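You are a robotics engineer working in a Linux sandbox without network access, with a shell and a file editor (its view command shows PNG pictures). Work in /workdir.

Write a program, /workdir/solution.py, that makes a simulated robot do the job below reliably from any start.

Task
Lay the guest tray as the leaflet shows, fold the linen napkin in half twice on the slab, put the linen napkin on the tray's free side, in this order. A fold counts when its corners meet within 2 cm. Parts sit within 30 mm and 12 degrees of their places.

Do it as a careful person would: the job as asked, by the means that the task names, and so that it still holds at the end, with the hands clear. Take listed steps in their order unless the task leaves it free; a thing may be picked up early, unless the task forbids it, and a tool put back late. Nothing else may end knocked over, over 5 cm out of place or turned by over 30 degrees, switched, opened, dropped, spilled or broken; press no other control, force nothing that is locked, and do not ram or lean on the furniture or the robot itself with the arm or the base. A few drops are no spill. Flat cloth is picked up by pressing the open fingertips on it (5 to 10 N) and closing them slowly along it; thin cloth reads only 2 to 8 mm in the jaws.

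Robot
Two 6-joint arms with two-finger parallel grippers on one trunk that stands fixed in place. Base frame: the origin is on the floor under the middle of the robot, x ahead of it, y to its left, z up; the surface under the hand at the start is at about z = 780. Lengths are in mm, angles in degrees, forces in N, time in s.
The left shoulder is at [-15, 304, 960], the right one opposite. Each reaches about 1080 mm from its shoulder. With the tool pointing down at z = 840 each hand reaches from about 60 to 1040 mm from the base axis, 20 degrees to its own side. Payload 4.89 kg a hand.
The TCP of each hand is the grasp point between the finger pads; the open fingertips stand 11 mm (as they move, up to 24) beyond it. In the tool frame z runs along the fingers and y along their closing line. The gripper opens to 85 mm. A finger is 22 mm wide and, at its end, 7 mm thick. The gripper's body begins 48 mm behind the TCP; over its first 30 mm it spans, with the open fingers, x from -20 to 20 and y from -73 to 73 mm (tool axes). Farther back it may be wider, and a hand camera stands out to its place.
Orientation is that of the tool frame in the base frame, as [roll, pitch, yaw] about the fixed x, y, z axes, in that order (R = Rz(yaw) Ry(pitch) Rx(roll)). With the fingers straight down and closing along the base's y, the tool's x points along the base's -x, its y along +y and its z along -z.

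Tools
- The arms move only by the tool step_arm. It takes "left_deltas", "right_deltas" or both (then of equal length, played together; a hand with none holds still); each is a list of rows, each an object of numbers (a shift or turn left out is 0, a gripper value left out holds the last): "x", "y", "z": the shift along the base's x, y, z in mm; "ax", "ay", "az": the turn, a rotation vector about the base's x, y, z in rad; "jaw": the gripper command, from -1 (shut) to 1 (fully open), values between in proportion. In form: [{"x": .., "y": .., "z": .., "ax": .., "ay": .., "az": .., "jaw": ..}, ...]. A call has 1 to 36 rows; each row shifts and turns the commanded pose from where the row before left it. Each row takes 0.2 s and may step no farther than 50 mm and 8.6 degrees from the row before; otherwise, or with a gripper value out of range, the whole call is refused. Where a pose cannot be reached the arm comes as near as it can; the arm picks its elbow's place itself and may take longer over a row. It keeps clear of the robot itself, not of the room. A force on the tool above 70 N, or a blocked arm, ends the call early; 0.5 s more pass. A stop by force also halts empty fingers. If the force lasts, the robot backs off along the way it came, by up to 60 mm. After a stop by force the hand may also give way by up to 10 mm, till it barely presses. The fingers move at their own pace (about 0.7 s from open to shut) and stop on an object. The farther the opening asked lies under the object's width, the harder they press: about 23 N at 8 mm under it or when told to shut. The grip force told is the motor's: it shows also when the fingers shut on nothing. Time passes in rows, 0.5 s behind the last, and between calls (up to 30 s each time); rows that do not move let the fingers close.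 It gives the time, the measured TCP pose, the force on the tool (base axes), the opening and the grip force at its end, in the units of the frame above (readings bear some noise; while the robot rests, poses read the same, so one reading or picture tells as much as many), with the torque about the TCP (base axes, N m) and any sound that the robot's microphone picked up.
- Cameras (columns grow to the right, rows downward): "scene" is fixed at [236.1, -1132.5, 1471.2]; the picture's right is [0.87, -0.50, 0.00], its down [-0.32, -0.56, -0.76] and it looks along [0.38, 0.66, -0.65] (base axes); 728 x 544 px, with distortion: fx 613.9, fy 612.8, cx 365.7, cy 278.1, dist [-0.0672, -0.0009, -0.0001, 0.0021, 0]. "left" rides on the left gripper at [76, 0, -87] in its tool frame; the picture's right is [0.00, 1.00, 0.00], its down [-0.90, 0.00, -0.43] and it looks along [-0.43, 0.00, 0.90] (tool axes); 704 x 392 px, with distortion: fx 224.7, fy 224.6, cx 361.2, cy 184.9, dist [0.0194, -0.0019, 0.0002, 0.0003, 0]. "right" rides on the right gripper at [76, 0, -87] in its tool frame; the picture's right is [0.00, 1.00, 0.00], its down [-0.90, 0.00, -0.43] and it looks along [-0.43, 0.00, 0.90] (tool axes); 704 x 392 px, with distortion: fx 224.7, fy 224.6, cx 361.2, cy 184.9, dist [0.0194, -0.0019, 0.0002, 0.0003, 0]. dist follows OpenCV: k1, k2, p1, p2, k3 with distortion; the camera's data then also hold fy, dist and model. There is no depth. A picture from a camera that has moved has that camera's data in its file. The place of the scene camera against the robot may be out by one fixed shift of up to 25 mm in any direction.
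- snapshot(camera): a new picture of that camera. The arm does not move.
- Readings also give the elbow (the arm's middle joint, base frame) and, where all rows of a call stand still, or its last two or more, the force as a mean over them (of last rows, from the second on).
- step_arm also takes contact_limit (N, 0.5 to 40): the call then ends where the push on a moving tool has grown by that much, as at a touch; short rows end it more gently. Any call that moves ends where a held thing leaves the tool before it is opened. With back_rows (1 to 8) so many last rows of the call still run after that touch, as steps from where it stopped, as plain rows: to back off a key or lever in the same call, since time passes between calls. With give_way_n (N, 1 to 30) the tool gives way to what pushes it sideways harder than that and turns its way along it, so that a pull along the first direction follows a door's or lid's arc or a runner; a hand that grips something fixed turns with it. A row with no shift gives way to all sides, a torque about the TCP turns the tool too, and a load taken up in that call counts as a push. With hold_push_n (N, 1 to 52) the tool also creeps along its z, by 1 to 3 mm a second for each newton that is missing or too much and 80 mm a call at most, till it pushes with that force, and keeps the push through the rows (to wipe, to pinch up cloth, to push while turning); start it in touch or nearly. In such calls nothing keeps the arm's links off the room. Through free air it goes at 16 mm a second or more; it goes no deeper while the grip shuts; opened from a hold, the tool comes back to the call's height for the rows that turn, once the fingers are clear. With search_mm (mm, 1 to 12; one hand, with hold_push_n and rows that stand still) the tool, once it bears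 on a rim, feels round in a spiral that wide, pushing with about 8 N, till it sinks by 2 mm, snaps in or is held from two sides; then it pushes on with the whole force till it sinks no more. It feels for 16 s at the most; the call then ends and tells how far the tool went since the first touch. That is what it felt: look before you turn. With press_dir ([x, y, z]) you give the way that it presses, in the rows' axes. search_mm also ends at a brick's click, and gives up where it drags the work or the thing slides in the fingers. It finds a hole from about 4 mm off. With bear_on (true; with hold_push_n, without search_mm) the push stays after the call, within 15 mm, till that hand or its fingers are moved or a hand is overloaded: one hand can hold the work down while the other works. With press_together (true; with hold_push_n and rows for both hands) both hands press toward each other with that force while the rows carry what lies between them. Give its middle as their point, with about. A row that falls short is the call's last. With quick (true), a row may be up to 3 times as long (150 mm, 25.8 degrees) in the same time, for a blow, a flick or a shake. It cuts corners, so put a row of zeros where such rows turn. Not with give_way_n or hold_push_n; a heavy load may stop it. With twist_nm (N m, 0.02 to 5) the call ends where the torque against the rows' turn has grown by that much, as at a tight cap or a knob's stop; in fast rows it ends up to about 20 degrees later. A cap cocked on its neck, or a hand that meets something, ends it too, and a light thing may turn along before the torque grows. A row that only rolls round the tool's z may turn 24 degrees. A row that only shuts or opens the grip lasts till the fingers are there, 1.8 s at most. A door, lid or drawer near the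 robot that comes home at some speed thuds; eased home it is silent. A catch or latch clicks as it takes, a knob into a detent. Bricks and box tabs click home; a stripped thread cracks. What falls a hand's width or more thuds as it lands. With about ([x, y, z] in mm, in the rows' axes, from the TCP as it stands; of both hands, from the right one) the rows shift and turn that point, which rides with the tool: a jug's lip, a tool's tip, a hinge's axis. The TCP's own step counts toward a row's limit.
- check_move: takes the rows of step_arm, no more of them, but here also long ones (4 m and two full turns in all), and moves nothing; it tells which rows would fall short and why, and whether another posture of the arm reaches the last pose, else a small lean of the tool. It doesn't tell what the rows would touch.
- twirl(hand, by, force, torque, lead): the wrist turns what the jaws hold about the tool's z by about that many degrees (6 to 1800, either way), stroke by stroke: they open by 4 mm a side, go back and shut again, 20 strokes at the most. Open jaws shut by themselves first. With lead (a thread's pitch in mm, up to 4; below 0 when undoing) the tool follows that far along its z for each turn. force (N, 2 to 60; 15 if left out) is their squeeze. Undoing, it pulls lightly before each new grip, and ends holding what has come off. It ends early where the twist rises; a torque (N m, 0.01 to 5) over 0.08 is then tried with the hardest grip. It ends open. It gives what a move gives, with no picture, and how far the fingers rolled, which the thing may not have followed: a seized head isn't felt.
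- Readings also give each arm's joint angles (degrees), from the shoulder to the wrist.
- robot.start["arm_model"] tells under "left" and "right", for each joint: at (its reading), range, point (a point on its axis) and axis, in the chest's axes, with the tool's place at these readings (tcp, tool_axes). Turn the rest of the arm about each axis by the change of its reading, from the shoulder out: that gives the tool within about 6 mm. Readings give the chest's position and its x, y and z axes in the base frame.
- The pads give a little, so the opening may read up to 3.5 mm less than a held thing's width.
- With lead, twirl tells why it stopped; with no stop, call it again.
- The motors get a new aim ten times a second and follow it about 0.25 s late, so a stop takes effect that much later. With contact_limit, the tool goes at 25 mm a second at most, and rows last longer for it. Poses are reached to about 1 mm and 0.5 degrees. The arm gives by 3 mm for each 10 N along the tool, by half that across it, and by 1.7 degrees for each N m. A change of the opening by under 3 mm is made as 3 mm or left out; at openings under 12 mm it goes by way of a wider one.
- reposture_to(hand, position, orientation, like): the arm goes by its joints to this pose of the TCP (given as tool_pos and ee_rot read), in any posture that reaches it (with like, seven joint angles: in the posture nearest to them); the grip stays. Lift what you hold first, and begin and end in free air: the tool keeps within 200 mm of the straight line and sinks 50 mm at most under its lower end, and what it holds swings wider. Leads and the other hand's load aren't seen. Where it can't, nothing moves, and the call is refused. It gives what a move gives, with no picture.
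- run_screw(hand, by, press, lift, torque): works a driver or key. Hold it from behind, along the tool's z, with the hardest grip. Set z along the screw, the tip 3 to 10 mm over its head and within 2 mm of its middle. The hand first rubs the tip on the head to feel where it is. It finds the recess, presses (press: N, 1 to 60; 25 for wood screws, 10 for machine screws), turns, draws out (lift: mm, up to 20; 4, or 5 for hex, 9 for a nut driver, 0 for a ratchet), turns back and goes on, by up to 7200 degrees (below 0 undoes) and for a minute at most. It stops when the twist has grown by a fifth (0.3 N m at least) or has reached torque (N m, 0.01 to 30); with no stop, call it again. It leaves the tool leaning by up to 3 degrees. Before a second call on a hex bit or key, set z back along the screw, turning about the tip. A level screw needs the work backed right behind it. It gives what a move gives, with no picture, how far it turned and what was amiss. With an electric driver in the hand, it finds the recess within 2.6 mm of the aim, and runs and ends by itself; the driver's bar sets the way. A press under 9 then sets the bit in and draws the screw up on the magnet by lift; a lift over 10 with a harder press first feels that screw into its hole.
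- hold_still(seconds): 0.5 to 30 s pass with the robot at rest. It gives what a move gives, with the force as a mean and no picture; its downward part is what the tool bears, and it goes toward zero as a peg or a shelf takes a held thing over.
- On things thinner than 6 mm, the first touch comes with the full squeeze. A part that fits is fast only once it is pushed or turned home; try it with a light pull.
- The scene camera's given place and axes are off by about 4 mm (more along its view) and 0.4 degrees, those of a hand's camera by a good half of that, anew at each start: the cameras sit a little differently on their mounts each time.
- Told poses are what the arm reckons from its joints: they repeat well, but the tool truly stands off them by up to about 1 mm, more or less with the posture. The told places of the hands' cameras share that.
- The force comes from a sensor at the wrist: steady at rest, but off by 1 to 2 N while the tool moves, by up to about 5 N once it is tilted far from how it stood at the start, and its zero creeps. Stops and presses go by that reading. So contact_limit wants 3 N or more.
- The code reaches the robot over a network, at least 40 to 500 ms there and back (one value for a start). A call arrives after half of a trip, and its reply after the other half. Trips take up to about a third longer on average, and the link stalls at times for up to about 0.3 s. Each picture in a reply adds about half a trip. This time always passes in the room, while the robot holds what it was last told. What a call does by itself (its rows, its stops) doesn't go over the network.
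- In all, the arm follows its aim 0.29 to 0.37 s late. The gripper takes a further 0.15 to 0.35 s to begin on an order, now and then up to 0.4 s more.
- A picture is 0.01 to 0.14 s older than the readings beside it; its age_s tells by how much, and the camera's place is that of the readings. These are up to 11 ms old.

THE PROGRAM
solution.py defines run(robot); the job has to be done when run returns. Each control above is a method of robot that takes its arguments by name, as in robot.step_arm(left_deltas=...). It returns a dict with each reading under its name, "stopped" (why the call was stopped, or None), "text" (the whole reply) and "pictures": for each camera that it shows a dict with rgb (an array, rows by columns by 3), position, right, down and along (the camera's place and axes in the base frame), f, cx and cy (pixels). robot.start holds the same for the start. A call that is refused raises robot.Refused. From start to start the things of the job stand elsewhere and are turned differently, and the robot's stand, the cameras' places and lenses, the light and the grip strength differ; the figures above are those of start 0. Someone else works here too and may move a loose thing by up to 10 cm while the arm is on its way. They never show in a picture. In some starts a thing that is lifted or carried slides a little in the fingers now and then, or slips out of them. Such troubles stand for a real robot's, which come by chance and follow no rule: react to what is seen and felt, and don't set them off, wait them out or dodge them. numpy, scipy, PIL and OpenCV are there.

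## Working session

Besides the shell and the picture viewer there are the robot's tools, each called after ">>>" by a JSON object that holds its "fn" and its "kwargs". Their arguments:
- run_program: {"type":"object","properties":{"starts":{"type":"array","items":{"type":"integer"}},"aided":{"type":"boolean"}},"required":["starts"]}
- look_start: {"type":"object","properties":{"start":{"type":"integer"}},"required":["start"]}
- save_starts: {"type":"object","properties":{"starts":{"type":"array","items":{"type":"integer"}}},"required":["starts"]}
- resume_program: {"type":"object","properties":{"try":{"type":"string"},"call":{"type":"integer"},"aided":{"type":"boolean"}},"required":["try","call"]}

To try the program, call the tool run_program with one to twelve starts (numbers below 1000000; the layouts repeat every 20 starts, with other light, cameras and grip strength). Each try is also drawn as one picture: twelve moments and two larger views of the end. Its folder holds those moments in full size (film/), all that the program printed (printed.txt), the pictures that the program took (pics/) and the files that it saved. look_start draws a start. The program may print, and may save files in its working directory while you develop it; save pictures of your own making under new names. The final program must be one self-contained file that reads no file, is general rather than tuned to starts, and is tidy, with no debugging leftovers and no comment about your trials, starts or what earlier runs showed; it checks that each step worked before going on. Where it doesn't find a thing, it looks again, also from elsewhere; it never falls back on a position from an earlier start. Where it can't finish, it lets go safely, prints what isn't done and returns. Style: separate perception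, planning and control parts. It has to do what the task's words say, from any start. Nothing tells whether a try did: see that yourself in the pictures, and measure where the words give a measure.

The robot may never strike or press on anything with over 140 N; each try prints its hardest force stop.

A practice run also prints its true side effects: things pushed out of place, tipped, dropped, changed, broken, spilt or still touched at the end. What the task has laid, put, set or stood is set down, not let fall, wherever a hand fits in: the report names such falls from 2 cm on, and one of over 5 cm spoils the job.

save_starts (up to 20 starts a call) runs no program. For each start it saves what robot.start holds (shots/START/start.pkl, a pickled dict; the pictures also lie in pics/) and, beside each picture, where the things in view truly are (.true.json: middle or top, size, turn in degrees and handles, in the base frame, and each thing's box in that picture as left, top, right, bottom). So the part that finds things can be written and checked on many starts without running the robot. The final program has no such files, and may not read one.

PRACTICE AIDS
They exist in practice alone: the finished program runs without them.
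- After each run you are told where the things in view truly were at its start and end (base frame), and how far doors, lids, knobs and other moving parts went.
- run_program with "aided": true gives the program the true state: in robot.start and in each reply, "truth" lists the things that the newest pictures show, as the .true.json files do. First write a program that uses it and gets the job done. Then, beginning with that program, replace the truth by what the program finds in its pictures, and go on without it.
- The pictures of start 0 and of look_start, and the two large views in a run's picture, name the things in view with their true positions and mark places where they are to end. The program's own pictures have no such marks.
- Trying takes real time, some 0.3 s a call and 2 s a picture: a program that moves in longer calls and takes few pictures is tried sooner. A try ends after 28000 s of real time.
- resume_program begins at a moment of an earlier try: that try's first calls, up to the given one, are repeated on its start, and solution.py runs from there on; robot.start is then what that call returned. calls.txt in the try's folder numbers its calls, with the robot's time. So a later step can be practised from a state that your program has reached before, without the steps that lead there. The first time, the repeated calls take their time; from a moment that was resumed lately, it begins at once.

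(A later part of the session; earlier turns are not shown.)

```bash
cd /workdir && cat src/e_cloth_plan.py && diff -r tmp/src_078 src | head -400
```

```text
# ---------------------------------------------------------------- planning: the napkin

NAPKIN = 275.0
# The openings from which the jaws gather the top ply of several, a single ply, and two plies together.
NIP, BITE, WIDE_BITE = 29.0, 40.0, 68.0
# The folded napkin is taken by a pleat: the opening that gathers it, and how far it is behind the spine.
PLEAT, PLEAT_INSET = 61.0, 26.0
# The pleat's way along the tray: place, height, and the lean that keeps its ridge in line with the trailing edge.
TOW = ((-300, 18, 5), (-260, 37, 13), (-200, 37, 13), (-150, 33, 6), (-100, 26, -2), (-60, 18, -4), (-43, 14, 0))


def bench_of(tray):
    """The middle of the slab's stretch left of the tray, which both hands reach."""
    return np.array([max(tray.xy[0] + 35, 545), tray.xy[1] + 460])


def corners_of(box, half):
    return np.array([box.point(*(half * signs)) for signs in CORNER_SIGNS])


@dataclass
class Drape:
    """Pinch cloth, lift it, turn it and lay it down, so that it trails behind the hands.

    grips holds each hand's (x, y, yaw). The cloth lies toward `tail` from them and hangs down by
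    `hang`. It is laid by moving toward `heading`, dragged by `drag`, until the hands are at `end`,
    `rest` above the slab. The fingers lean toward each other by `splay`, and back by the two
    `pitches`, at the beginning and at the end of the laying.
    """
    grips: dict
    tail: float
    end: np.ndarray
    heading: float
    hang: float
    drag: float
    height: float = 40
    rest: float = 24
    pitches: tuple = (0, 0)
    splay: float = 0
    slack: float = 0
    bite: float = BITE

    @property
    def middle(self):
        return np.mean([grip[:2] for grip in self.grips.values()], 0)

    @property
    def span(self):
        return sum(length(grip[:2] - self.middle) for grip in self.grips.values())

    @property
    def laid_centre(self):
        return self.end - self.hang / 2 * towards(self.heading)

    def poses(self, xy, z, turned, stretch=0.0, pitch=0.0, opening=0.0):
        turn = turned * wrap(self.heading + 180 - self.tail)
        frame, poses = Thing("napkin", xy, turn), {}
        for hand, (x, y, yaw) in self.grips.items():
            offset = (x, y) - self.middle
            point = frame.point(*(offset + stretch / 2 * offset / max(length(offset), 1)))
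            lean = self.splay * (xy - point) / max(length(offset), 1) - pitch * towards(self.heading)
            ridge = towards(yaw + turn)
            free = np.outer(ridge, ridge) if opening else np.eye(2)
            poses[hand] = within_reach(
                hand, lambda more: tip_pose(point, z, yaw + turn, free @ (lean + more), opening), point)
        return poses

    def hover(self, z):
        return self.poses(self.middle, z, 0, opening=self.bite)

    def slackening(self):
        """The hands' shifts that leave enough cloth between them for their inner fingers to gather."""
        return {hand: self.slack * (self.middle - grip[:2]) / max(self.span, 1) for hand, grip in self.grips.items()}

    def lifting(self, stretch=0.0):
        top = SLAB + self.hang + self.height
        start = self.end - (self.hang + self.drag + 20) * towards(self.heading)
        return [self.poses(self.middle, SLAB + 60, 0, stretch)] + [
            self.poses(self.middle + (start - self.middle) * share, top, share, stretch, share * self.pitches[0])
            for share in (0, 0.33, 0.67, 1)]

    def laying(self, stretch=0.0):
        heights = self.hang * np.array([1, 0.92, 0.62, 0.25, 0])
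        backs = heights + self.drag * np.array([1, 0.7, 0.25, 0.1, 0]) - [0, 0, 12, 12, 0]
        pitches = np.interp((0, 0.1, 0.5, 0.9, 1), (0, 1), self.pitches)
        return [self.poses(self.end - back * towards(self.heading), SLAB + z, 1, stretch, pitch)
                for back, z, pitch in zip(backs, heights + [12, 0, 0, 0, self.rest], pitches)]

    def merit(self, things):
        """The least room on the way, up to what is ample, and that less a little for turning and leaning."""
        first = self.hover(SLAB + 5)
        slackened = {hand: shifted(first[hand], at_height(shift, 0.0)) for hand, shift in self.slackening().items()}
        room = min(room_at(first, things, self.bite), room_at(slackened, things, self.bite), 20)
        for poses in self.lifting(-self.slack) + self.laying() if room > 0 else ():
            room = min(room, room_at(poses, things, 0))
        awkward = sum(abs(p[3]) / 60 + length(p[4:]) / 2 for p in first.values())
        askew = abs(wrap(self.heading, 180)) / 10 * (len(first) - 1)
        return room, room - awkward - askew - abs(wrap(self.heading + 180 - self.tail)) / 30


def best_drape(drapes, things, flips=(0, 180)):
    """The best of the drapes, with each hand either way round; None if there is no room for any."""
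    options = []
    for drape in drapes:
        for turns in product(flips, repeat=len(drape.grips)):
            grips = {hand: (x, y, unwound(hand, pose((x, y), SLAB, yaw + turn))[3])
                     for (hand, (x, y, yaw)), turn in zip(drape.grips.items(), turns)}
            room, merit = replace(drape, grips=grips).merit(things)
            if room > 0:
                options.append((merit, replace(drape, grips=grips)))
    return max(options, key=lambda option: option[0])[1] if options else None


def tip_grip(tip):
    """Where a tip of the cloth is pinched, and the yaw that closes the jaws along it."""
    return (*(tip.xy + 30 * towards(tip.inward)), tip.inward + 90)


def plan_hang(seen, tips, bench, things):
    """Lift the cloth by the first tip that a hand can take, or else anywhere, and draw it out on the bench."""
    ends = (((-100, 85), 125), ((-100, -105), -125))
    others = [Tip(xy + share * (seen.centre - xy), 180, bearing(seen.centre - xy), 0)
              for share in (0, 0.4) for xy in seen.border[::len(seen.border) // 12]]
    for tip in tips + others:
        drape = best_drape([Drape({hand: tip_grip(tip)}, tip.inward, bench + end, heading, 345, 25, height=100)
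                            for hand in HANDS for end, heading in ends], things)
        if drape:
            return drape
    raise Failure("the napkin is out of reach")


def two_handed(first, second, tails, centre, hang, drag, headings, **manner):
    """Drapes with the two grips, that leave the middle of what hangs near the centre."""
    return [Drape(dict(zip(hands, (first, second))), tail, centre + (hang / 2 - 15) * towards(heading) + (drag / 4, 0),
                  heading, hang, drag, **manner)
            for hands in (HANDS, HANDS[::-1]) for tail in tails for heading in headings
            if abs(wrap(heading + 180 - tail)) < 100]


def plan_by_tips(first, second, centre, bench, things, over=False):
    """Lift the cloth by two tips and lay it on the bench, with the same face up or turned over."""
    across = bearing(second.xy - first.xy) + 90
    body = (centre - first.xy) @ towards(across)
    tails = [across + turn + 180 * over for turn, sign in ((0, 1), (180, -1)) if sign * body > -20]
    square = replace(second, inward=across + 180 * (abs(wrap(second.inward - across)) > 90))
    for tip, splay in ((second, 0), (second, 14), (square, 14)):
        drape = best_drape(two_handed(tip_grip(first), tip_grip(tip), tails, bench, 238, 45, (0, 180, -25, 25, 155, 205),
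                                      splay=splay, slack=np.clip(length(tip.xy - first.xy) - 200, 0, 30)), things)
        if drape:
            return drape
    return None


def plan_spread(seen, anchor, bench, things, over=False):
    """Lift the cloth by the anchor tip and one that may be the next corner, or else lies on its hem."""
    def span(tip):
        return length(tip.xy - anchor.xy)

    tips = [tip for tip in seen.tips(160) if 130 < span(tip) < NAPKIN + 15]
    hems = [tip for tip in tips if span(tip) > NAPKIN - 50 and tip.angle < 140 and seen.bulge(anchor, tip) < 22]
    corners = [tip for tip in tips if tip.angle < 108]
    shoulders = [tip for tip in tips if seen.bulge(anchor, tip) < 14]
    others = [tip for tip in seen.points()[::12] if 135 < span(tip) < NAPKIN and seen.bulge(anchor, tip) < 24]
    ranked = (sorted(hems, key=lambda tip: max(tip.angle, 85) + seen.bulge(anchor, tip) + 1.5 * abs(span(tip) - 268))
              + sorted(corners, key=lambda tip: tip.angle) + sorted(shoulders, key=span)[::-1]
              + sorted(others, key=lambda tip: 6 * seen.bulge(anchor, tip) - span(tip))[:5])
    return next(filter(None, (plan_by_tips(anchor, tip, seen.centre, bench, things, over) for tip in ranked)), None)


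def plan_turning_over(seen, bench, things):
    """Lift the open cloth by its best two corners and lay it the other way up, which brings tucks on top."""
    corners = corners_of(*seen.rectangle())
    gaps, inwards = np.maximum(seen.gaps(corners), 0), bearing((seen.centre - corners).T)
    tips = [Tip(corner + gap * towards(inward), 90, inward, 0) for corner, gap, inward in zip(corners, gaps, inwards)]
    return next(filter(None, (plan_by_tips(tips[i - 1], tips[i], seen.centre, bench, things, over=True)
                              for i in np.argsort(gaps + np.roll(gaps, 1)))), None)


def plan_stroke(xy, inward, things):
    """The hand, and its pose above the point, that opens its fingertips along a corner's diagonal."""
    drape = best_drape([Drape({hand: (*xy, inward + 90)}, inward, xy + 30 * towards(inward), inward + 180, 20, 0)
                        for hand in HANDS], things)
    return drape.hover(SLAB + 70) if drape else {}


def plan_first_fold(box, half, smooth_side, bench, things):
    """Lift the middle line by its ends and lay both halves down together, the smoother one below."""
    for headings in ((22, 202), (8, 188, 35, 215)):
        drapes = []
        for axis, sign in product((0, 1), (1, -1)):
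            line, below = box.turn + 90 * axis, box.turn + 90 * axis + 90 * sign
            smooth = np.cos(np.radians(below - smooth_side))
            middle = box.xy + smooth * (half[1 - axis] - NAPKIN / 2 + 2) * towards(below)
            grips = [(*(middle + end * (half[axis] - 18) * towards(line)), line) for end in (1, -1)]
            drapes += two_handed(*grips, [below + 180], bench, 116, 150, headings, pitches=(0, 10), rest=7)
        drape = (best_drape([drape for drape in drapes if abs(wrap(drape.tail - smooth_side)) > 120], things)
                 or best_drape(drapes, things))
        if drape:
            return drape
    return None


def plan_second_fold(box, half, tray, things):
    """Lift the strip's middle by its ends, the cameras outward, and lay it in line with the tray's free side."""
    line = wrap(box.turn + 90, 180)
    near, far = (box.xy + end * (half[1] - 18) * towards(line) for end in (-1, 1))
    drapes = [Drape({"right": (*near, line), "left": (*far, line + 180)}, line + 90, tray.point(u, FREE_SIDE[1] + v),
                    tray.turn + askew, 111.5, drag, rest=16, pitches=(30, 30), splay=15, bite=WIDE_BITE)
              for u, v, askew, drag in ((-345, 0, 0, 90), (-320, 0, 0, 70), (-320, 10, 8, 60), (-320, 20, 16, 60),
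                                        (-345, 50, 0, 90), (-345, 100, 0, 90))]
    return next(filter(None, (best_drape([drape], things, flips=(0,)) for drape in drapes)), None)


def plan_tow(square, tray, things):
    """The right hand's low way from a pleat at the spine, over the rim, to the free side; None if it is barred."""
    pleat = square.point(NAPKIN / 4 - PLEAT_INSET, 0)
    grasp = tip_pose(pleat, square.foot + 14, square.turn, opening=PLEAT)
    way = [tip_pose(tray.point(u, FREE_SIDE[1]), SLAB + z, tray.turn, lean * towards(tray.turn), 12)
           for u, z, lean in TOW if u > tray.local(pleat)[0] + 10]
    if room_at({"right": grasp}, things, PLEAT) > 0 and room_along({"right": [grasp] + way}, things, 12) > 0:
        return [grasp] + way
    return None


def plan_flattening(square, things):
    """The right hand's pose astride the pleat's ridge; None if the open jaws have no room there."""
    low = tip_pose(square.point(NAPKIN / 4 - PLEAT_INSET - 10, 0), square.foot + 14, square.turn, opening=BITE)
    return low if room_at({"right": raised(low, -10)}, things, PLEAT + 16) > 0 else None


def plan_slide(square, tray, things):
    """The right hand's poses before and after it slides the napkin home on the tray; None if it is barred."""
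    goal = Thing("napkin", tray.point(*FREE_SIDE), tray.turn)
    for point, yaw in product(((0, 0), (35, 0), (-35, 0), (0, -35), (0, 35)), (0, 90)):
        way = [tip_pose(t.point(*point), TRAY_FLOOR + 14, t.turn + yaw, opening=BITE) for t in (square, goal)]
        if min(room_at({"right": p}, things, BITE) for p in way) > 5:
            return way
    return None
diff -r tmp/src_078/c_cloth_view.py src/c_cloth_view.py
22c22
<     """The napkin from above: its anticlockwise border, its area and its centre."""
---
>     """The napkin from above: its anticlockwise border, its area, its centre and how much green it shows."""
26a27
>     green: float
117c118,120
<     return Silhouette(border, moments["m00"], np.array([moments["m10"], moments["m01"]]) / moments["m00"], whole)
---
>     area = moments["m00"]
>     centre = np.array([moments["m10"], moments["m01"]]) / area
>     return Silhouette(border, area, centre, whole, area * np.mean(0.05 - red[patch > 0]))
diff -r tmp/src_078/e_cloth_plan.py src/e_cloth_plan.py
4,5c4,5
< # The openings from which the jaws gather one ply and two.
< BITE, WIDE_BITE = 40.0, 68.0
---
> # The openings from which the jaws gather the top ply of several, a single ply, and two plies together.
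> NIP, BITE, WIDE_BITE = 29.0, 40.0, 68.0
222a223,228
> 
> 
> def plan_flattening(square, things):
>     """The right hand's pose astride the pleat's ridge; None if the open jaws have no room there."""
>     low = tip_pose(square.point(NAPKIN / 4 - PLEAT_INSET - 10, 0), square.foot + 14, square.turn, opening=BITE)
>     return low if room_at({"right": raised(low, -10)}, things, PLEAT + 16) > 0 else None
diff -r tmp/src_078/f_control.py src/f_control.py
81c81
<     def bite(self, shifts):
---
>     def bite(self, shifts, width):
83c83
<         closing = [{"jaw": jaw(opening)} for opening in (*np.linspace(BITE - 4, 12, 6), 0)]
---
>         closing = [{"jaw": jaw(opening)} for opening in (*np.linspace(width - 4, 12, int(width / 6)), 0)]
88c88
<     def pinch(self, shifts):
---
>     def pinch(self, shifts, width):
90c90
<         self.bite(shifts)
---
>         self.bite(shifts, width)
93,94c93,94
<             self.send({hand: [row(2 * UP), {"jaw": jaw(BITE)}] for hand in weak})
<             self.bite(weak)
---
>             self.send({hand: [row(2 * UP), {"jaw": jaw(width)}] for hand in weak})
>             self.bite(weak, width)
113c113
<         return self.clasp(hands, (4.0, 9, 3.0), 1.5)
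---
>         return self.clasp(hands, (4.6, 9, 4.6, 9, 4.2, 9, 3.6, 9, 3.0), 1.5)
diff -r tmp/src_078/g_tray.py src/g_tray.py
48c48
<         if length(self.tray.xy - before.xy) > 8:
---
>         if length(self.tray.point(150, 0) - before.point(150, 0)) + length(self.tray.xy - before.xy) > 14:
110a111,125
>     def search_groups(self, spots):
>         return [spots] + [self.tray.xy + offsets for offsets in SEARCH_SPOTS]
> 
>     def search_napkin(self, *spots):
>         """Take the greenest patch for the napkin, since white china can look faintly green as well."""
>         found = []
>         for group in self.search_groups(spots):
>             found += filter(None, (napkin_silhouette(self.overview(spot), spot, 300, allowed=self.is_slab)
>                                    for spot in group))
>             if any(seen.green > 1500 for seen in found):
>                 break
>         if not found:
>             raise Failure("the napkin is not to be seen")
>         self.known["napkin"] = Thing("napkin", max(found, key=lambda seen: seen.green).centre)
> 
112c127
<         """Look over the slab from more and more places until the thing is found."""
---
>         """Look over the slab from more and more places until the part is found."""
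114,120c129
<         for group in [spots] + [self.tray.xy + offsets for offsets in SEARCH_SPOTS]:
<             if name == "napkin":
<                 found = [napkin_silhouette(self.overview(spot), spot, 300, allowed=self.is_slab) for spot in group]
<                 if any(found):
<                     self.known[name] = Thing(name, max(filter(None, found), key=lambda seen: seen.area).centre)
<                     return
<                 continue
---
>         for group in self.search_groups(spots):
142c151
<         self.search("napkin")
---
>         self.search_napkin()
182c191,192
<     if arms.move({hand: [drawn_back(grasp, grip.slide), grasp]}, step=5, contact_limit=6):
---
>     arms.move({hand: [drawn_back(grasp, grip.slide), grasp]}, step=5, contact_limit=6)
>     if length(arms.pose(hand)[:3] - grasp[:3]) < 11:
193c203
<         arms.move({hand: [raised(release, -8)]}, step=2, contact_limit=4)
---
>         arms.move({hand: [raised(release, -30)]}, step=2, contact_limit=4)
203c213,215
<         table.locate(name, *carry_part(arms, table, name))
---
>         spots = carry_part(arms, table, name)
>         table.check_tray()
>         table.locate(name, *spots)
diff -r tmp/src_078/h_napkin.py src/h_napkin.py
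38c38
<                 table.search("napkin", xy)
---
>                 table.search_napkin(xy)
81c81
<         if not (arms.pinch(drape.slackening()) if drape.bite == BITE else arms.gather(hands)):
---
>         if not (arms.gather(hands) if drape.bite == WIDE_BITE else arms.pinch(drape.slackening(), drape.bite)):
140a141,159
>     def brush(self, corner, depth):
>         """Pass the shut fingertips outward just above the cloth, so that they lay a flap over, and press it."""
>         inward = bearing(self.seen.centre - corner)
>         for hand, above in plan_stroke(corner + (2 * depth + 14) * towards(inward), inward, self.things).items():
>             low, outward = raised(above, -64), at_height(-towards(inward), 0.0)
>             self.arms.travel({hand: above}, self.things, 0)
>             self.arms.move({hand: [raised(low, 8)]}, step=20)
>             self.arms.move({hand: [low, shifted(low, (depth + 26) * outward)]}, step=5, contact_limit=12)
>             self.arms.press({hand: [row()]}, 5)
>             self.arms.withdraw([hand], 30)
> 
>     def brush_flaps(self):
>         corners = corners_of(*self.seen.rectangle())
>         flaps = [(corner, gap) for corner, gap in zip(corners, self.seen.gaps(corners)) if 16 < gap < 55]
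>         for corner, gap in flaps:
>             self.brush(corner, gap)
>         if flaps:
>             self.look(self.seen.centre)
> 
142a162
>         self.brush_flaps()
143a164,165
>             if not self.lies_open() or self.blunt_corners(28):
>                 return False
149,150d170
<             if not self.lies_open() or opening and self.blunt_corners(25):
<                 return False
175,176c195,199
<     def next_drape(self, by_two_tips):
<         """Open cloth that cannot be ironed is turned over; other cloth is taken where its own corners lie."""
---
>     def next_drape(self, by_two_tips, doubled):
>         """Open cloth that cannot be ironed is turned over; other cloth is taken where its own corners lie.
> 
>         Folded cloth is nipped by its top ply, and each time beside the crease that the last nip has left.
>         """
178a202,204
>         if self.is_doubled():
>             tips = [replace(tip, xy=tip.xy + 14 * (doubled % 3) * towards(tip.inward)) for tip in tips]
>             return replace(plan_hang(self.seen, tips, *plan), bite=NIP)
187c213
<             on_bench = self.draped and length(self.seen.centre - self.bench) < 200
---
>             on_bench = self.draped and length(self.seen.centre - self.bench) < 150
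194c220,221
<             drape = self.next_drape(on_bench and (spreads < 4 or spreads < 7 and self.seen.area > 0.6 * NAPKIN ** 2))
---
>             by_two_tips = on_bench and spreads < (7 if self.seen.area > 0.6 * NAPKIN ** 2 else 4)
>             drape, was_open = self.next_drape(by_two_tips, doubled), self.lies_open()
196a224,225
>             if was_open and not self.lies_open():
>                 self.brush_flaps()
198c227
<             if doubled % 5:
---
>             if doubled % 4:
225c254
<         return len(holding) == 2 and self.is_folded(5.5)
---
>         return len(holding) == 2 and self.is_folded(8, 5.5)
232c261
<     def is_folded(self, gap):
---
>     def is_folded(self, under, gap):
234c263
<         return self.has_shape((NAPKIN / 2, NAPKIN / 2), 8, 10, gap) and not self.blunt_corners(6.5)
---
>         return self.has_shape((NAPKIN / 2, NAPKIN / 2), under, 10, gap) and not self.blunt_corners(6.5)
256a286,297
>     def flatten(self, square):
>         """Stroke out what is left of the pleat; True if the napkin then lies neatly folded."""
>         arms, low = self.arms, plan_flattening(square, self.things)
>         if low is None:
>             return False
>         arms.travel({"right": raised(low, 46)}, self.things, BITE)
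>         arms.move({"right": [low]}, step=15)
>         arms.smooth({"right": np.zeros(2)}, BITE, PLEAT + 16, 6)
>         arms.withdraw(["right"], 50)
>         self.look_at_square(square.xy)
>         return self.is_folded(12, 6.5)
> 
265c306
<                 return self.is_folded(6.5)
---
>                 return self.is_folded(8, 6.5) or self.flatten(square)
```

```bash
cd /workdir && cat src/a_common.py src/f_control.py src/d_planning.py
```

```text
"""Lay the guest tray, fold the linen napkin twice on the slab and put it on the tray.

Lengths are in mm, angles in degrees, places in the robot's base frame. A hand pose is
[x, y, z, yaw, lean_x, lean_y]: the tool points down, is turned by yaw, and its fingers then
lean toward (lean_x, lean_y) by the length of that vector.
"""
from dataclasses import dataclass, replace
from itertools import product

import cv2
import numpy as np
from scipy.sparse.csgraph import shortest_path
from scipy.spatial.transform import Rotation

SLAB = 780.0
UP = np.array([0.0, 0.0, 1.0])
HANDS = ("left", "right")


class Failure(Exception):
    """A step of the job cannot be done."""


# ---------------------------------------------------------------- geometry

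def wrap(angle, period=360):
    return (angle + period / 2) % period - period / 2


def towards(angle):
    return np.stack([np.cos(np.radians(angle)), np.sin(np.radians(angle))], -1)


def bearing(vector):
    return np.degrees(np.arctan2(vector[1], vector[0]))


def length(vector):
    return np.linalg.norm(vector, axis=-1)


def at_height(xy, z):
    xy = np.asarray(xy, float)[..., :2]
    return np.concatenate([xy, np.broadcast_to(z, xy.shape[:-1])[..., None]], -1)


def pose(xy, z, yaw=0.0, lean=(0.0, 0.0)):
    return np.array([xy[0], xy[1], z, yaw, lean[0], lean[1]], float)


def tool_axes(p):
    """The tool's x, y and z axes as columns."""
    c, s = towards(p[3])
    upright = np.array([[-c, -s, 0.0], [-s, c, 0.0], [0.0, 0.0, -1.0]])
    return cv2.Rodrigues(np.radians([p[5], -p[4], 0.0]))[0] @ upright


def shifted(p, shift):
    return p + np.r_[shift, 0.0, 0.0, 0.0]


def raised(p, rise):
    return shifted(p, rise * UP)


def at_level(p, z):
    return raised(p, z - p[2])


def drawn_back(p, distance):
    return shifted(p, -distance * tool_axes(p)[:, 2])


def finger_reach(opening):
    """How far the fingertips stand beyond the TCP."""
    return np.sqrt(57.5 ** 2 - (opening / 2 - 5.5) ** 2) - 33


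def tip_pose(xy, z, yaw, lean=(0.0, 0.0), opening=0.0):
    """The pose that has the fingertips at the given point."""
    return drawn_back(pose(xy, z, yaw, lean), finger_reach(opening))


def fingertips(p):
    """Where the shut fingertips are, seen from above."""
    return drawn_back(p, -finger_reach(0))[:2]


@dataclass
class Thing:
    """An object as seen. Its turn points along its handle, its spout or its long side."""
    kind: str
    xy: np.ndarray
    turn: float = 0.0
    foot: float = SLAB
    score: float = 1.0

    def point(self, u, v):
        return self.xy + u * towards(self.turn) + v * towards(self.turn + 90)

    def local(self, xy):
        return (xy - self.xy) @ np.stack([towards(self.turn), towards(self.turn + 90)], -1)


# ---------------------------------------------------------------- control

def jaw(opening):
    return float(np.clip(opening / 42.5 - 1, -1, 1))


def row(shift=(0, 0, 0), turn=(0, 0, 0)):
    return dict(zip(("x", "y", "z", "ax", "ay", "az"), map(float, (*shift, *turn))))


def rows_between(poses):
    return [row(b[:3] - a[:3], Rotation.from_matrix(tool_axes(b) @ tool_axes(a).T).as_rotvec())
            for a, b in zip(poses, poses[1:])]


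class Arms:
    """Both arms, with their latest readings."""

    def __init__(self, robot):
        self.robot, self.readings = robot, robot.start
        self.camera_offsets = {hand: np.zeros(3) for hand in HANDS}

    def pose(self, hand):
        axes = Rotation.from_euler("xyz", self.readings[f"{hand}_ee_rot"], degrees=True).as_matrix()
        lean = np.degrees(np.arccos(np.clip(-axes[2, 2], -1, 1))) * towards(bearing(axes[:, 2]))
        yaw = -bearing(tool_axes(pose((0, 0), 0, 0, lean)).T @ axes[:, 0])
        joints = self.readings[f"{hand}_joint angles"]
        wound = SIDES[hand] * (joints[6] - joints[0])
        return np.r_[self.readings[f"{hand}_tool_pos"], wound + wrap(yaw - wound), lean]

    def poses(self):
        return {hand: self.pose(hand) for hand in HANDS}

    def opening(self, hand):
        return self.readings[f"{hand}_width"]

    def look(self, hand):
        picture = self.robot.snapshot(camera=hand)["pictures"][hand]
        return View(picture, self.pose(hand), self.opening(hand), self.camera_offsets[hand])

    def send(self, rows, **options):
        """Play the hands' rows; False if something stopped them."""
        for first in range(0, len(next(iter(rows.values()))), 36):
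            self.readings = self.robot.step_arm(**{f"{hand}_deltas": rows[hand][first:first + 36] for hand in rows},
                                                **options)
            if self.readings["stopped"]:
                return False
        return True

    def move(self, paths, step=40, opening=None, **options):
        """Take the hands through their poses together; False if they did not get to the last."""
        cut = in_steps([[self.pose(hand), *path] for hand, path in paths.items()], step, 8)
        rows = {hand: rows_between(poses) for hand, poses in zip(paths, cut)}
        for hand in paths if opening is not None else ():
            rows[hand][0]["jaw"] = jaw(opening)
        return self.send(rows, **options) and all(
            length(self.pose(hand)[:3] - path[-1][:3]) < 8 for hand, path in paths.items())

    def grip(self, hands, opening):
        self.send({hand: [{"jaw": jaw(opening)}] for hand in hands})

    def withdraw(self, hands, distance=0.0):
        """Draw the fingers back along themselves, then up to the travelling level."""
        backs = {hand: drawn_back(self.pose(hand), distance) for hand in hands}
        self.move({hand: [p, at_level(p, max(p[2], TRAVEL_LEVEL))] for hand, p in backs.items()}, step=25)

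    def travel(self, goals, things, opening=85, rest=True):
        """Bring empty hands to their poses; a hand that has none goes to rest, or else stays."""
        resting = {hand: resting_pose(hand) for hand in HANDS if rest and hand not in goals}
        paths, room = transit(self.poses(), goals | resting, things, opening)
        if room < 4 and resting and goals:
            self.move(transit(self.poses(), resting, things, opening)[0])
            paths, room = transit(self.poses(), goals, things, opening)
        return self.move(paths, opening=opening)

    def press(self, rows, force=8):
        """Come down on cloth, and play the hands' rows while pressing on it."""
        for part in ({hand: [row()] * 5 for hand in rows}, rows):
            self.send(part, hold_push_n=force, press_dir=[0, 0, -1])

    def bite(self, shifts, width):
        """Press the open fingertips on cloth, shift them and shut them along it."""
        closing = [{"jaw": jaw(opening)} for opening in (*np.linspace(width - 4, 12, int(width / 6)), 0)]
        self.press({hand: [row(at_height(shift / 3, 0.0))] * 3 + closing for hand, shift in shifts.items()})
        self.send({hand: [row(3 * UP), row(), row()] for hand in shifts})
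        self.grip(shifts, 0)

    def pinch(self, shifts, width):
        """Take hold of one ply, with a second bite for a hand that hardly has any; True if all hold it."""
        self.bite(shifts, width)
        weak = {hand: np.zeros(2) for hand in shifts if self.opening(hand) < 1.3}
        if weak:
            self.send({hand: [row(2 * UP), {"jaw": jaw(width)}] for hand in weak})
            self.bite(weak, width)
        return self.holding(shifts)

    def work_jaws(self, hands, first, last):
        """Press the fingertips on cloth, which then follows them as they close or open."""
        openings = np.linspace(first, last, 1 + int(abs(last - first) / 4))[1:]
        self.press({hand: [{"jaw": jaw(opening)} for opening in openings] + [row()] * 2 for hand in hands})

    def raise_ridge(self, hands, first, last):
        self.work_jaws(hands, first, last)
        self.send({hand: [row(3 * UP), row(), row()] for hand in hands})

    def gather(self, hands):
        """Take hold of two plies. A crease made first lets the wide bite raise them as one ridge."""
        self.send({hand: [row(7 * UP), row(), {"jaw": jaw(BITE + 1)}] for hand in hands})
        self.work_jaws(hands, BITE, 12)
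        self.smooth({hand: np.zeros(2) for hand in hands}, 14, BITE + 3)
        self.send({hand: [row(7 * UP), row(), {"jaw": jaw(WIDE_BITE)}] + [row()] * 3 + [row(-6 * UP)] for hand in hands})
        self.raise_ridge(hands, WIDE_BITE, 12)
        return self.clasp(hands, (4.6, 9, 4.6, 9, 4.2, 9, 3.6, 9, 3.0), 1.5)

    def pleat(self, hand, force):
        """Take hold of four plies."""
        self.raise_ridge([hand], PLEAT, 16)
        return self.clasp([hand], (12, 8, 4, 0), force) and self.holding([hand])

    def haul(self, hand, way):
        """Follow the way with held cloth, and grip harder if it slackens; True if it got there."""
        for _ in range(3):
            if self.move({hand: way}, step=14):
                return True
            self.grip([hand], 0)
            if not self.holding([hand]):
                break
            way = [p for p in way if length(p[:2] - way[-1][:2]) <= length(self.pose(hand)[:2] - way[-1][:2])]
        return False

    def clasp(self, hands, openings, force):
        """Try the openings until the jaws press with this force; a hard squeeze would wedge inner plies out."""
        for opening in openings:
            self.grip(hands, opening)
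            hands = [hand for hand in hands if self.readings[f"{hand}_grip_force"] < force]
            if not hands:
                return True
        return False

    def tighten(self, hands):
        slack = [hand for hand in hands if self.readings[f"{hand}_grip_force"] < 0.8]
        if slack:
            self.grip(slack, 0)

    def holding(self, hands):
        return all(0.6 < self.opening(hand) < 16 for hand in hands)

    def smooth(self, shifts, first, last, force=8):
        """Press the fingertips on cloth and open them along it, while the hands shift."""
        openings = np.linspace(max(first + 5, 14), last, round((last - first) / 6))
        self.press({hand: [dict(row(at_height(shift / len(openings), 0.0)), jaw=jaw(opening)) for opening in openings]
                    + [row()] * 3 for hand, shift in shifts.items()}, force)

    def set_down(self):
        """Lower whatever a hand still holds until it rests, and let go of it."""
        for hand in HANDS:
            if self.opening(hand) > 0.6 and self.readings[f"{hand}_grip_force"] > 0.9:
                self.move({hand: [at_level(self.pose(hand), SLAB + 30)]}, step=5, contact_limit=5)
                self.grip([hand], self.opening(hand) + 16)
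                self.withdraw([hand], 25)
# ---------------------------------------------------------------- planning: arms and room

SIDES = {"left": 1, "right": -1}
CAMERA = np.array([76.0, 0.0, -87.0])
TRAVEL_LEVEL = SLAB + 120
GRIPPER_BALLS = np.array([
    (0, 0, 8, 17), (0, 22, -22, 22), (0, -22, -22, 22), (0, 45, -50, 22), (0, -45, -50, 22),
    (0, 48, -80, 24), (0, -48, -80, 24), (0, 0, -75, 30), (0, 0, -115, 40), (50, 0, -100, 22),
    (80, 0, -97, 28), (-38, 0, -100, 24), (0, 0, -160, 44), (0, 0, -200, 44), (0, 0, -245, 50)], float)
# Upright cylinders round a thing: offset along its turn, radius, height.
POSTS = {"cup": [(0, 46, 63), (60, 13, 56)], "creamer": [(0, 28, 66), (20, 12, 66)], "saucer": [(0, 76, 20)],
         "tea cake": [(-4, 24, 22), (4, 24, 22)], "rice cake": [(-4, 24, 22), (4, 24, 22)], "napkin": [(0, 120, 50)]}


def shoulder(hand):
    return np.array([60.0, 420.0 * SIDES[hand], 960.0])


def wrist_and_heading(hand, p):
    wrist = drawn_back(p, 242)[:3]
    out = (wrist - shoulder(hand))[:2]
    return wrist, bearing(out) + SIDES[hand] * np.degrees(np.arcsin(134 / max(length(out), 134)))


def unwound(hand, p):
    """The same pose, its yaw counted within the range of the last joint."""
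    heading = wrist_and_heading(hand, p)[1]
    return np.r_[p[:3], heading + wrap(p[3] - heading), p[4:]]


def arm_shape(hand, p):
    """Balls (x, y, z, radius) that cover the arm, and the slack to the limits of its reach."""
    axes, base = tool_axes(p), shoulder(hand)
    wrist, heading = wrist_and_heading(hand, p)
    ahead, across = at_height(towards([heading, heading + 90]), 0.0)
    offset = np.cross(axes[:, 2], across)
    knee = wrist - 100 * offset / length(offset)
    far, high = (knee - base) @ ahead, knee[2] - base[2]
    span = np.hypot(far, high)
    rise = np.arctan2(high, far) + np.arccos(np.clip((425 ** 2 + span ** 2 - 392 ** 2) / (850 * span), -1, 1))
    elbow, out = base + 425 * (np.cos(rise) * ahead + np.sin(rise) * UP), SIDES[hand] * across
    links = [(base - 138 * out, elbow - 138 * out, 58, 10), (elbow - 7 * out, knee + 127 * out, 48, 10),
             (knee + 127 * out, knee, 46, 4), (knee, wrist, 46, 4)]
    balls = [np.linspace(np.r_[start, radius], np.r_[end, radius], count) for start, end, radius, count in links]
    balls.append(np.c_[p[:3] + GRIPPER_BALLS[:, :3] @ axes.T, GRIPPER_BALLS[:, 3]])
    wound = p[3] - heading + wrap(bearing(-offset @ axes) - p[3] + heading)
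    return np.vstack(balls), min(805 - span, span - 172, 3 * (172 - abs(wound)))


def slack(hand, p):
    return arm_shape(hand, p)[1]


def gripper_points(p, opening):
    tip, half = finger_reach(opening), opening / 2
    quarter = [(11, half, tip), (11, half + 7, tip), (11, half + 13, tip - 20), (15, half + 22, tip - 32),
               (19, half + 30, tip - 42), (19, 71, -70), (19, 71, -92), (19, 0, -48)]
    points = [(sx * x, sy * y, z) for x, y, z in quarter for sx in (-1, 1) for sy in (-1, 1)]
    return p[:3] + np.array(points + list(product((-55, 60, 100), (-21, 21), (-80, -118)))) @ tool_axes(p).T


def clearance(points, things):
    """How far each point keeps from the things."""
    room = np.full(points.shape[:-1], 300.0)
    for thing in things:
        u, v = np.moveaxis(thing.local(points[..., :2]), -1, 0)
        z = points[..., 2] - thing.foot
        if thing.kind == "leaflet":
            solids = [(abs(u) - 212, z - 267, 0.47 * z - 0.88 * v, v - 300)]
        elif thing.kind == "tray":
            solids = [(abs(u) - 216, abs(v) - 152, z - 23, np.minimum(170 - abs(u), 132 - abs(v)))]
        elif thing.kind == "surroundings":
            solids = [(565 - u, z - 320), (u + 745, z - 110), (560 - v, z - 110)]
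        else:
            solids = [(np.hypot(u - offset, v) - radius, z - top) for offset, radius, top in POSTS[thing.kind]]
        room = np.min([room] + [np.max(solid, 0) for solid in solids], 0)
    return room


def room_at(poses, things, opening):
    """The least of the hands' clearance, the arms' slack and the gap between the arms."""
    rooms, shapes = [], []
    for hand, p in poses.items():
        balls, spare = arm_shape(hand, p)
        links = np.vstack([balls[:-len(GRIPPER_BALLS)], balls[-3:]])
        rooms += [spare, clearance(gripper_points(p, opening), things).min(),
                  (np.minimum(clearance(links[:, :3], things), links[:, 2] - SLAB) - links[:, 3]).min()]
        shapes.append(balls)
    if len(shapes) == 2:
        a, b = shapes
        rooms.append((length(a[:, None, :3] - b[:, :3]) - a[:, 3:] - b[:, 3]).min())
    return min(rooms)


def in_steps(paths, step, turn):
    """Paths of equally many poses, cut into rows that are short enough for all hands."""
    paths = np.array(paths)
    legs = np.diff(paths, axis=1)
    counts = np.maximum(length(legs[..., :3]) / step, length(legs[..., 3:]) / turn).max(0)
    rows = [np.linspace(paths[:, i], paths[:, i + 1], max(2, 1 + int(np.ceil(count))))[1:]
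            for i, count in enumerate(counts) if count > 1e-6 or i == len(counts) - 1]
    return np.concatenate([paths[None, :, 0]] + rows).swapaxes(0, 1)


def room_along(paths, things, opening):
    """The least room on the way, after its first pose."""
    rows = in_steps(list(paths.values()), 60, 25).swapaxes(0, 1)[1:]
    return min(room_at(dict(zip(paths, row)), things, opening) for row in rows)


def transit(starts, goals, things, opening):
    """Ways for both empty hands: up, across and down, with a bend where the straight way is barred."""
    best, best_room = None, -np.inf
    for back, up, aside in ((0, 0, 0), (80, 0, 0), (-80, 60, 0), (0, 60, 120), (160, 60, 0), (80, 160, 0)):
        paths = {}
        for hand in HANDS:
            if hand not in goals:
                paths[hand] = [starts[hand]] * 5
                continue
            first, last = (at_level(p, max(p[2], TRAVEL_LEVEL)) for p in (starts[hand], goals[hand]))
            middle = shifted((first + last) / 2, (-back, aside * SIDES[hand], up))
            paths[hand] = [starts[hand], first, middle, last, goals[hand]]
        room = room_along({hand: path[1:4] for hand, path in paths.items()}, things, opening)
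        if room > best_room:
            best, best_room = {hand: paths[hand][1:] for hand in goals}, room
        if room > 4:
            break
    return best, best_room


def within_reach(hand, pose_for, xy):
    """The first of ever more leaning poses that the arm reaches."""
    out = towards(bearing(xy - shoulder(hand)[:2]))
    poses = [pose_for(lean * out) for lean in (0, 8, -8, 16, -16, 24, 32, 40, 48)]
    return max(poses, key=lambda p: min(slack(hand, p), 12))


def viewpoint(hand, xy, distance, ahead=0.13, yaw=0.0):
    """A pose from which the hand's camera shows a point on the slab clear of the fingers."""
    def pose_for(lean):
        p = pose(xy, SLAB, yaw, lean)
        return shifted(p, -tool_axes(p) @ (CAMERA + distance * np.array([-ahead, 0, 1])))
    return within_reach(hand, pose_for, xy)


def resting_pose(hand):
    return pose((420, 540 * SIDES[hand]), SLAB + 330)


# ---------------------------------------------------------------- planning: the parts

TRAY_FLOOR = SLAB + 3
# The leaflet's steps: the part, its place on the tray (to the right, to the back) and its turn.
LEAFLET = {"cup 1": ((-97, 85), 180), "cup 2": ((31, 85), 180), "creamer": ((126, 89), -90),
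           "saucer": ((88, -53), 0), "tea cake": ((88, -53), 0), "rice cake": ((88, -53), 0)}
STANDS_ON = {"tea cake": "saucer", "rice cake": "tea cake"}
FREE_SIDE = (-85, -48)
# How far a part that stands on another has its foot above that one's.
BEARS = {"saucer": 6, "tea cake": 22}


@dataclass
class Grip:
    """How a part is held: poses in its own frame with their costs, and the jaws' openings."""
    holds: list
    wide: float
    loose: float
    thickness: tuple
    radius: float
    slide: float = 0.0


def saucer_hold(side, flip):
    rim = pose(75 * towards(side), 19, side + flip, -50 * towards(side))
    return shifted(drawn_back(rim, 11), -5 * at_height(np.cos(np.radians(50)) * towards(side), -np.sin(np.radians(50))))


CAKE_GRIP = Grip([(pose((0, 0), 28, yaw), 0 if yaw % 180 else 12) for yaw in (90, -90, 0, 180)], 58, 52, (28, 46), 38)
GRIPS = {
    "cup": Grip([(pose(42 * towards(side), 65, side + flip, roll * towards(side + 90) - 7 * towards(side)),
                  abs(roll) / 4 + 5 * (abs(side) < 90))
                 for side in (180, 150, -150, 120, -120, 90, -90, 60, -60) for flip in (90, -90) for roll in (0, 22, -22)],
                28, 20, (3, 13), 72),
    "creamer": Grip([(pose((0, 0), 48, yaw + flip), abs(yaw) / 20) for yaw in range(-50, 51, 10) for flip in (0, 180)],
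                    72, 64, (44, 60), 40),
    "saucer": Grip([(saucer_hold(side, flip), 0) for side in range(0, 360, 30) for flip in (90, -90)],
                   22, 22, (2.5, 13), 76, slide=22),
    "tea cake": CAKE_GRIP,
    "rice cake": CAKE_GRIP,
}


def held_pose(hand, thing, hold):
    lean = thing.point(*hold[4:]) - thing.xy
    return unwound(hand, pose(thing.point(*hold[:2]), thing.foot + hold[2], thing.turn + hold[3], lean))


def route(start, goal, level, radius, things):
    """The corners of a short way for a round thing whose foot passes at that level, and its room."""
    tall = [t for t in things if t.kind in POSTS and clearance(at_height(t.xy, level - 6), [t]) < 0]
    nodes = np.vstack([start, goal] + [t.xy + (POSTS[t.kind][0][1] + radius + margin) * towards(np.arange(0, 360, 45))
                                       for t in tall for margin in (25, 65)])
    marks = np.linspace(*np.broadcast_arrays(nodes[:, None], nodes), 24)
    room = clearance(at_height(marks, level), tall + [t for t in things if t.kind in ("leaflet", "surroundings")]) - radius
    cost = (length(nodes[:, None] - nodes) + 20) * (1 + (np.clip(22 - room, 0, None) / 5) ** 2).mean(0)
    after, way = shortest_path(cost, indices=1, return_predecessors=True)[1], [0]
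    while way[-1] != 1:
        way.append(after[way[-1]])
    return nodes[way], room[:, way[:-1], way[1:]].min() - min(room[0, 0, 0], room[0, 1, 1], 0)


def ways_to_hold(thing, goal, things):
    """Hands and holds that have room both at the thing and at its goal, best first."""
    grip, options = GRIPS[thing.kind], []
    turns = thing.turn + np.array([0, 30, -30, 60, -60]) if thing.kind == "saucer" else [goal.turn]
    for hand, (hold, cost) in product(HANDS, grip.holds):
        first = held_pose(hand, thing, hold)
        first_room = min(room_at({hand: first}, things, grip.wide), slack(hand, raised(first, 60)))
        for turn in turns if first_room > 0 else ():
            last = held_pose(hand, replace(goal, turn=turn), hold)
            rooms = np.minimum([first_room, room_at({hand: last}, things, grip.loose)], 16)
            twist = abs(last[3] - first[3]) + abs(first[3]) + abs(last[3])
            if rooms.min() > 0:
                options.append((rooms.min() + rooms.mean() - cost - twist / 40, hand, hold, first, last))
    return [option[1:] for option in sorted(options, key=lambda option: -option[0])]


def plan_carry(thing, goal, things):
    """The hand, and its poses from the grasp, by a low way round the others, to the release."""
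    grip = GRIPS[thing.kind]
    things = [t for t in things if t.kind not in BEARS or min(length(t.xy - thing.xy), length(t.xy - goal.xy)) > 45]
    options = ways_to_hold(thing, goal, things)
    for level in (max(SLAB + 40, goal.foot + 17, thing.foot + 17), SLAB + 85):
        corners, room = route(thing.xy, goal.xy, level, grip.radius, things)
        marks = np.r_[0, np.cumsum(length(np.diff(corners, axis=0)) + 1)]
        for hand, hold, first, last in options[:8] if room >= 0 else ():
            turn = last[3] - first[3]
            shares = np.linspace(0, 1, 2 + int(max(marks[-1] / 28, abs(turn) / 6.5)))
            xy = np.stack([np.interp(shares * marks[-1], marks, axis) for axis in corners.T], -1)
            way = [held_pose(hand, Thing(thing.kind, p, thing.turn + share * turn, level), hold)
                   for p, share in zip(xy, shares)]
            if room_along({hand: [first] + way}, things, grip.loose) > 0:
                return hand, [first] + way + [last]
    raise Failure(f"no room to take the {thing.kind} to its place")
```

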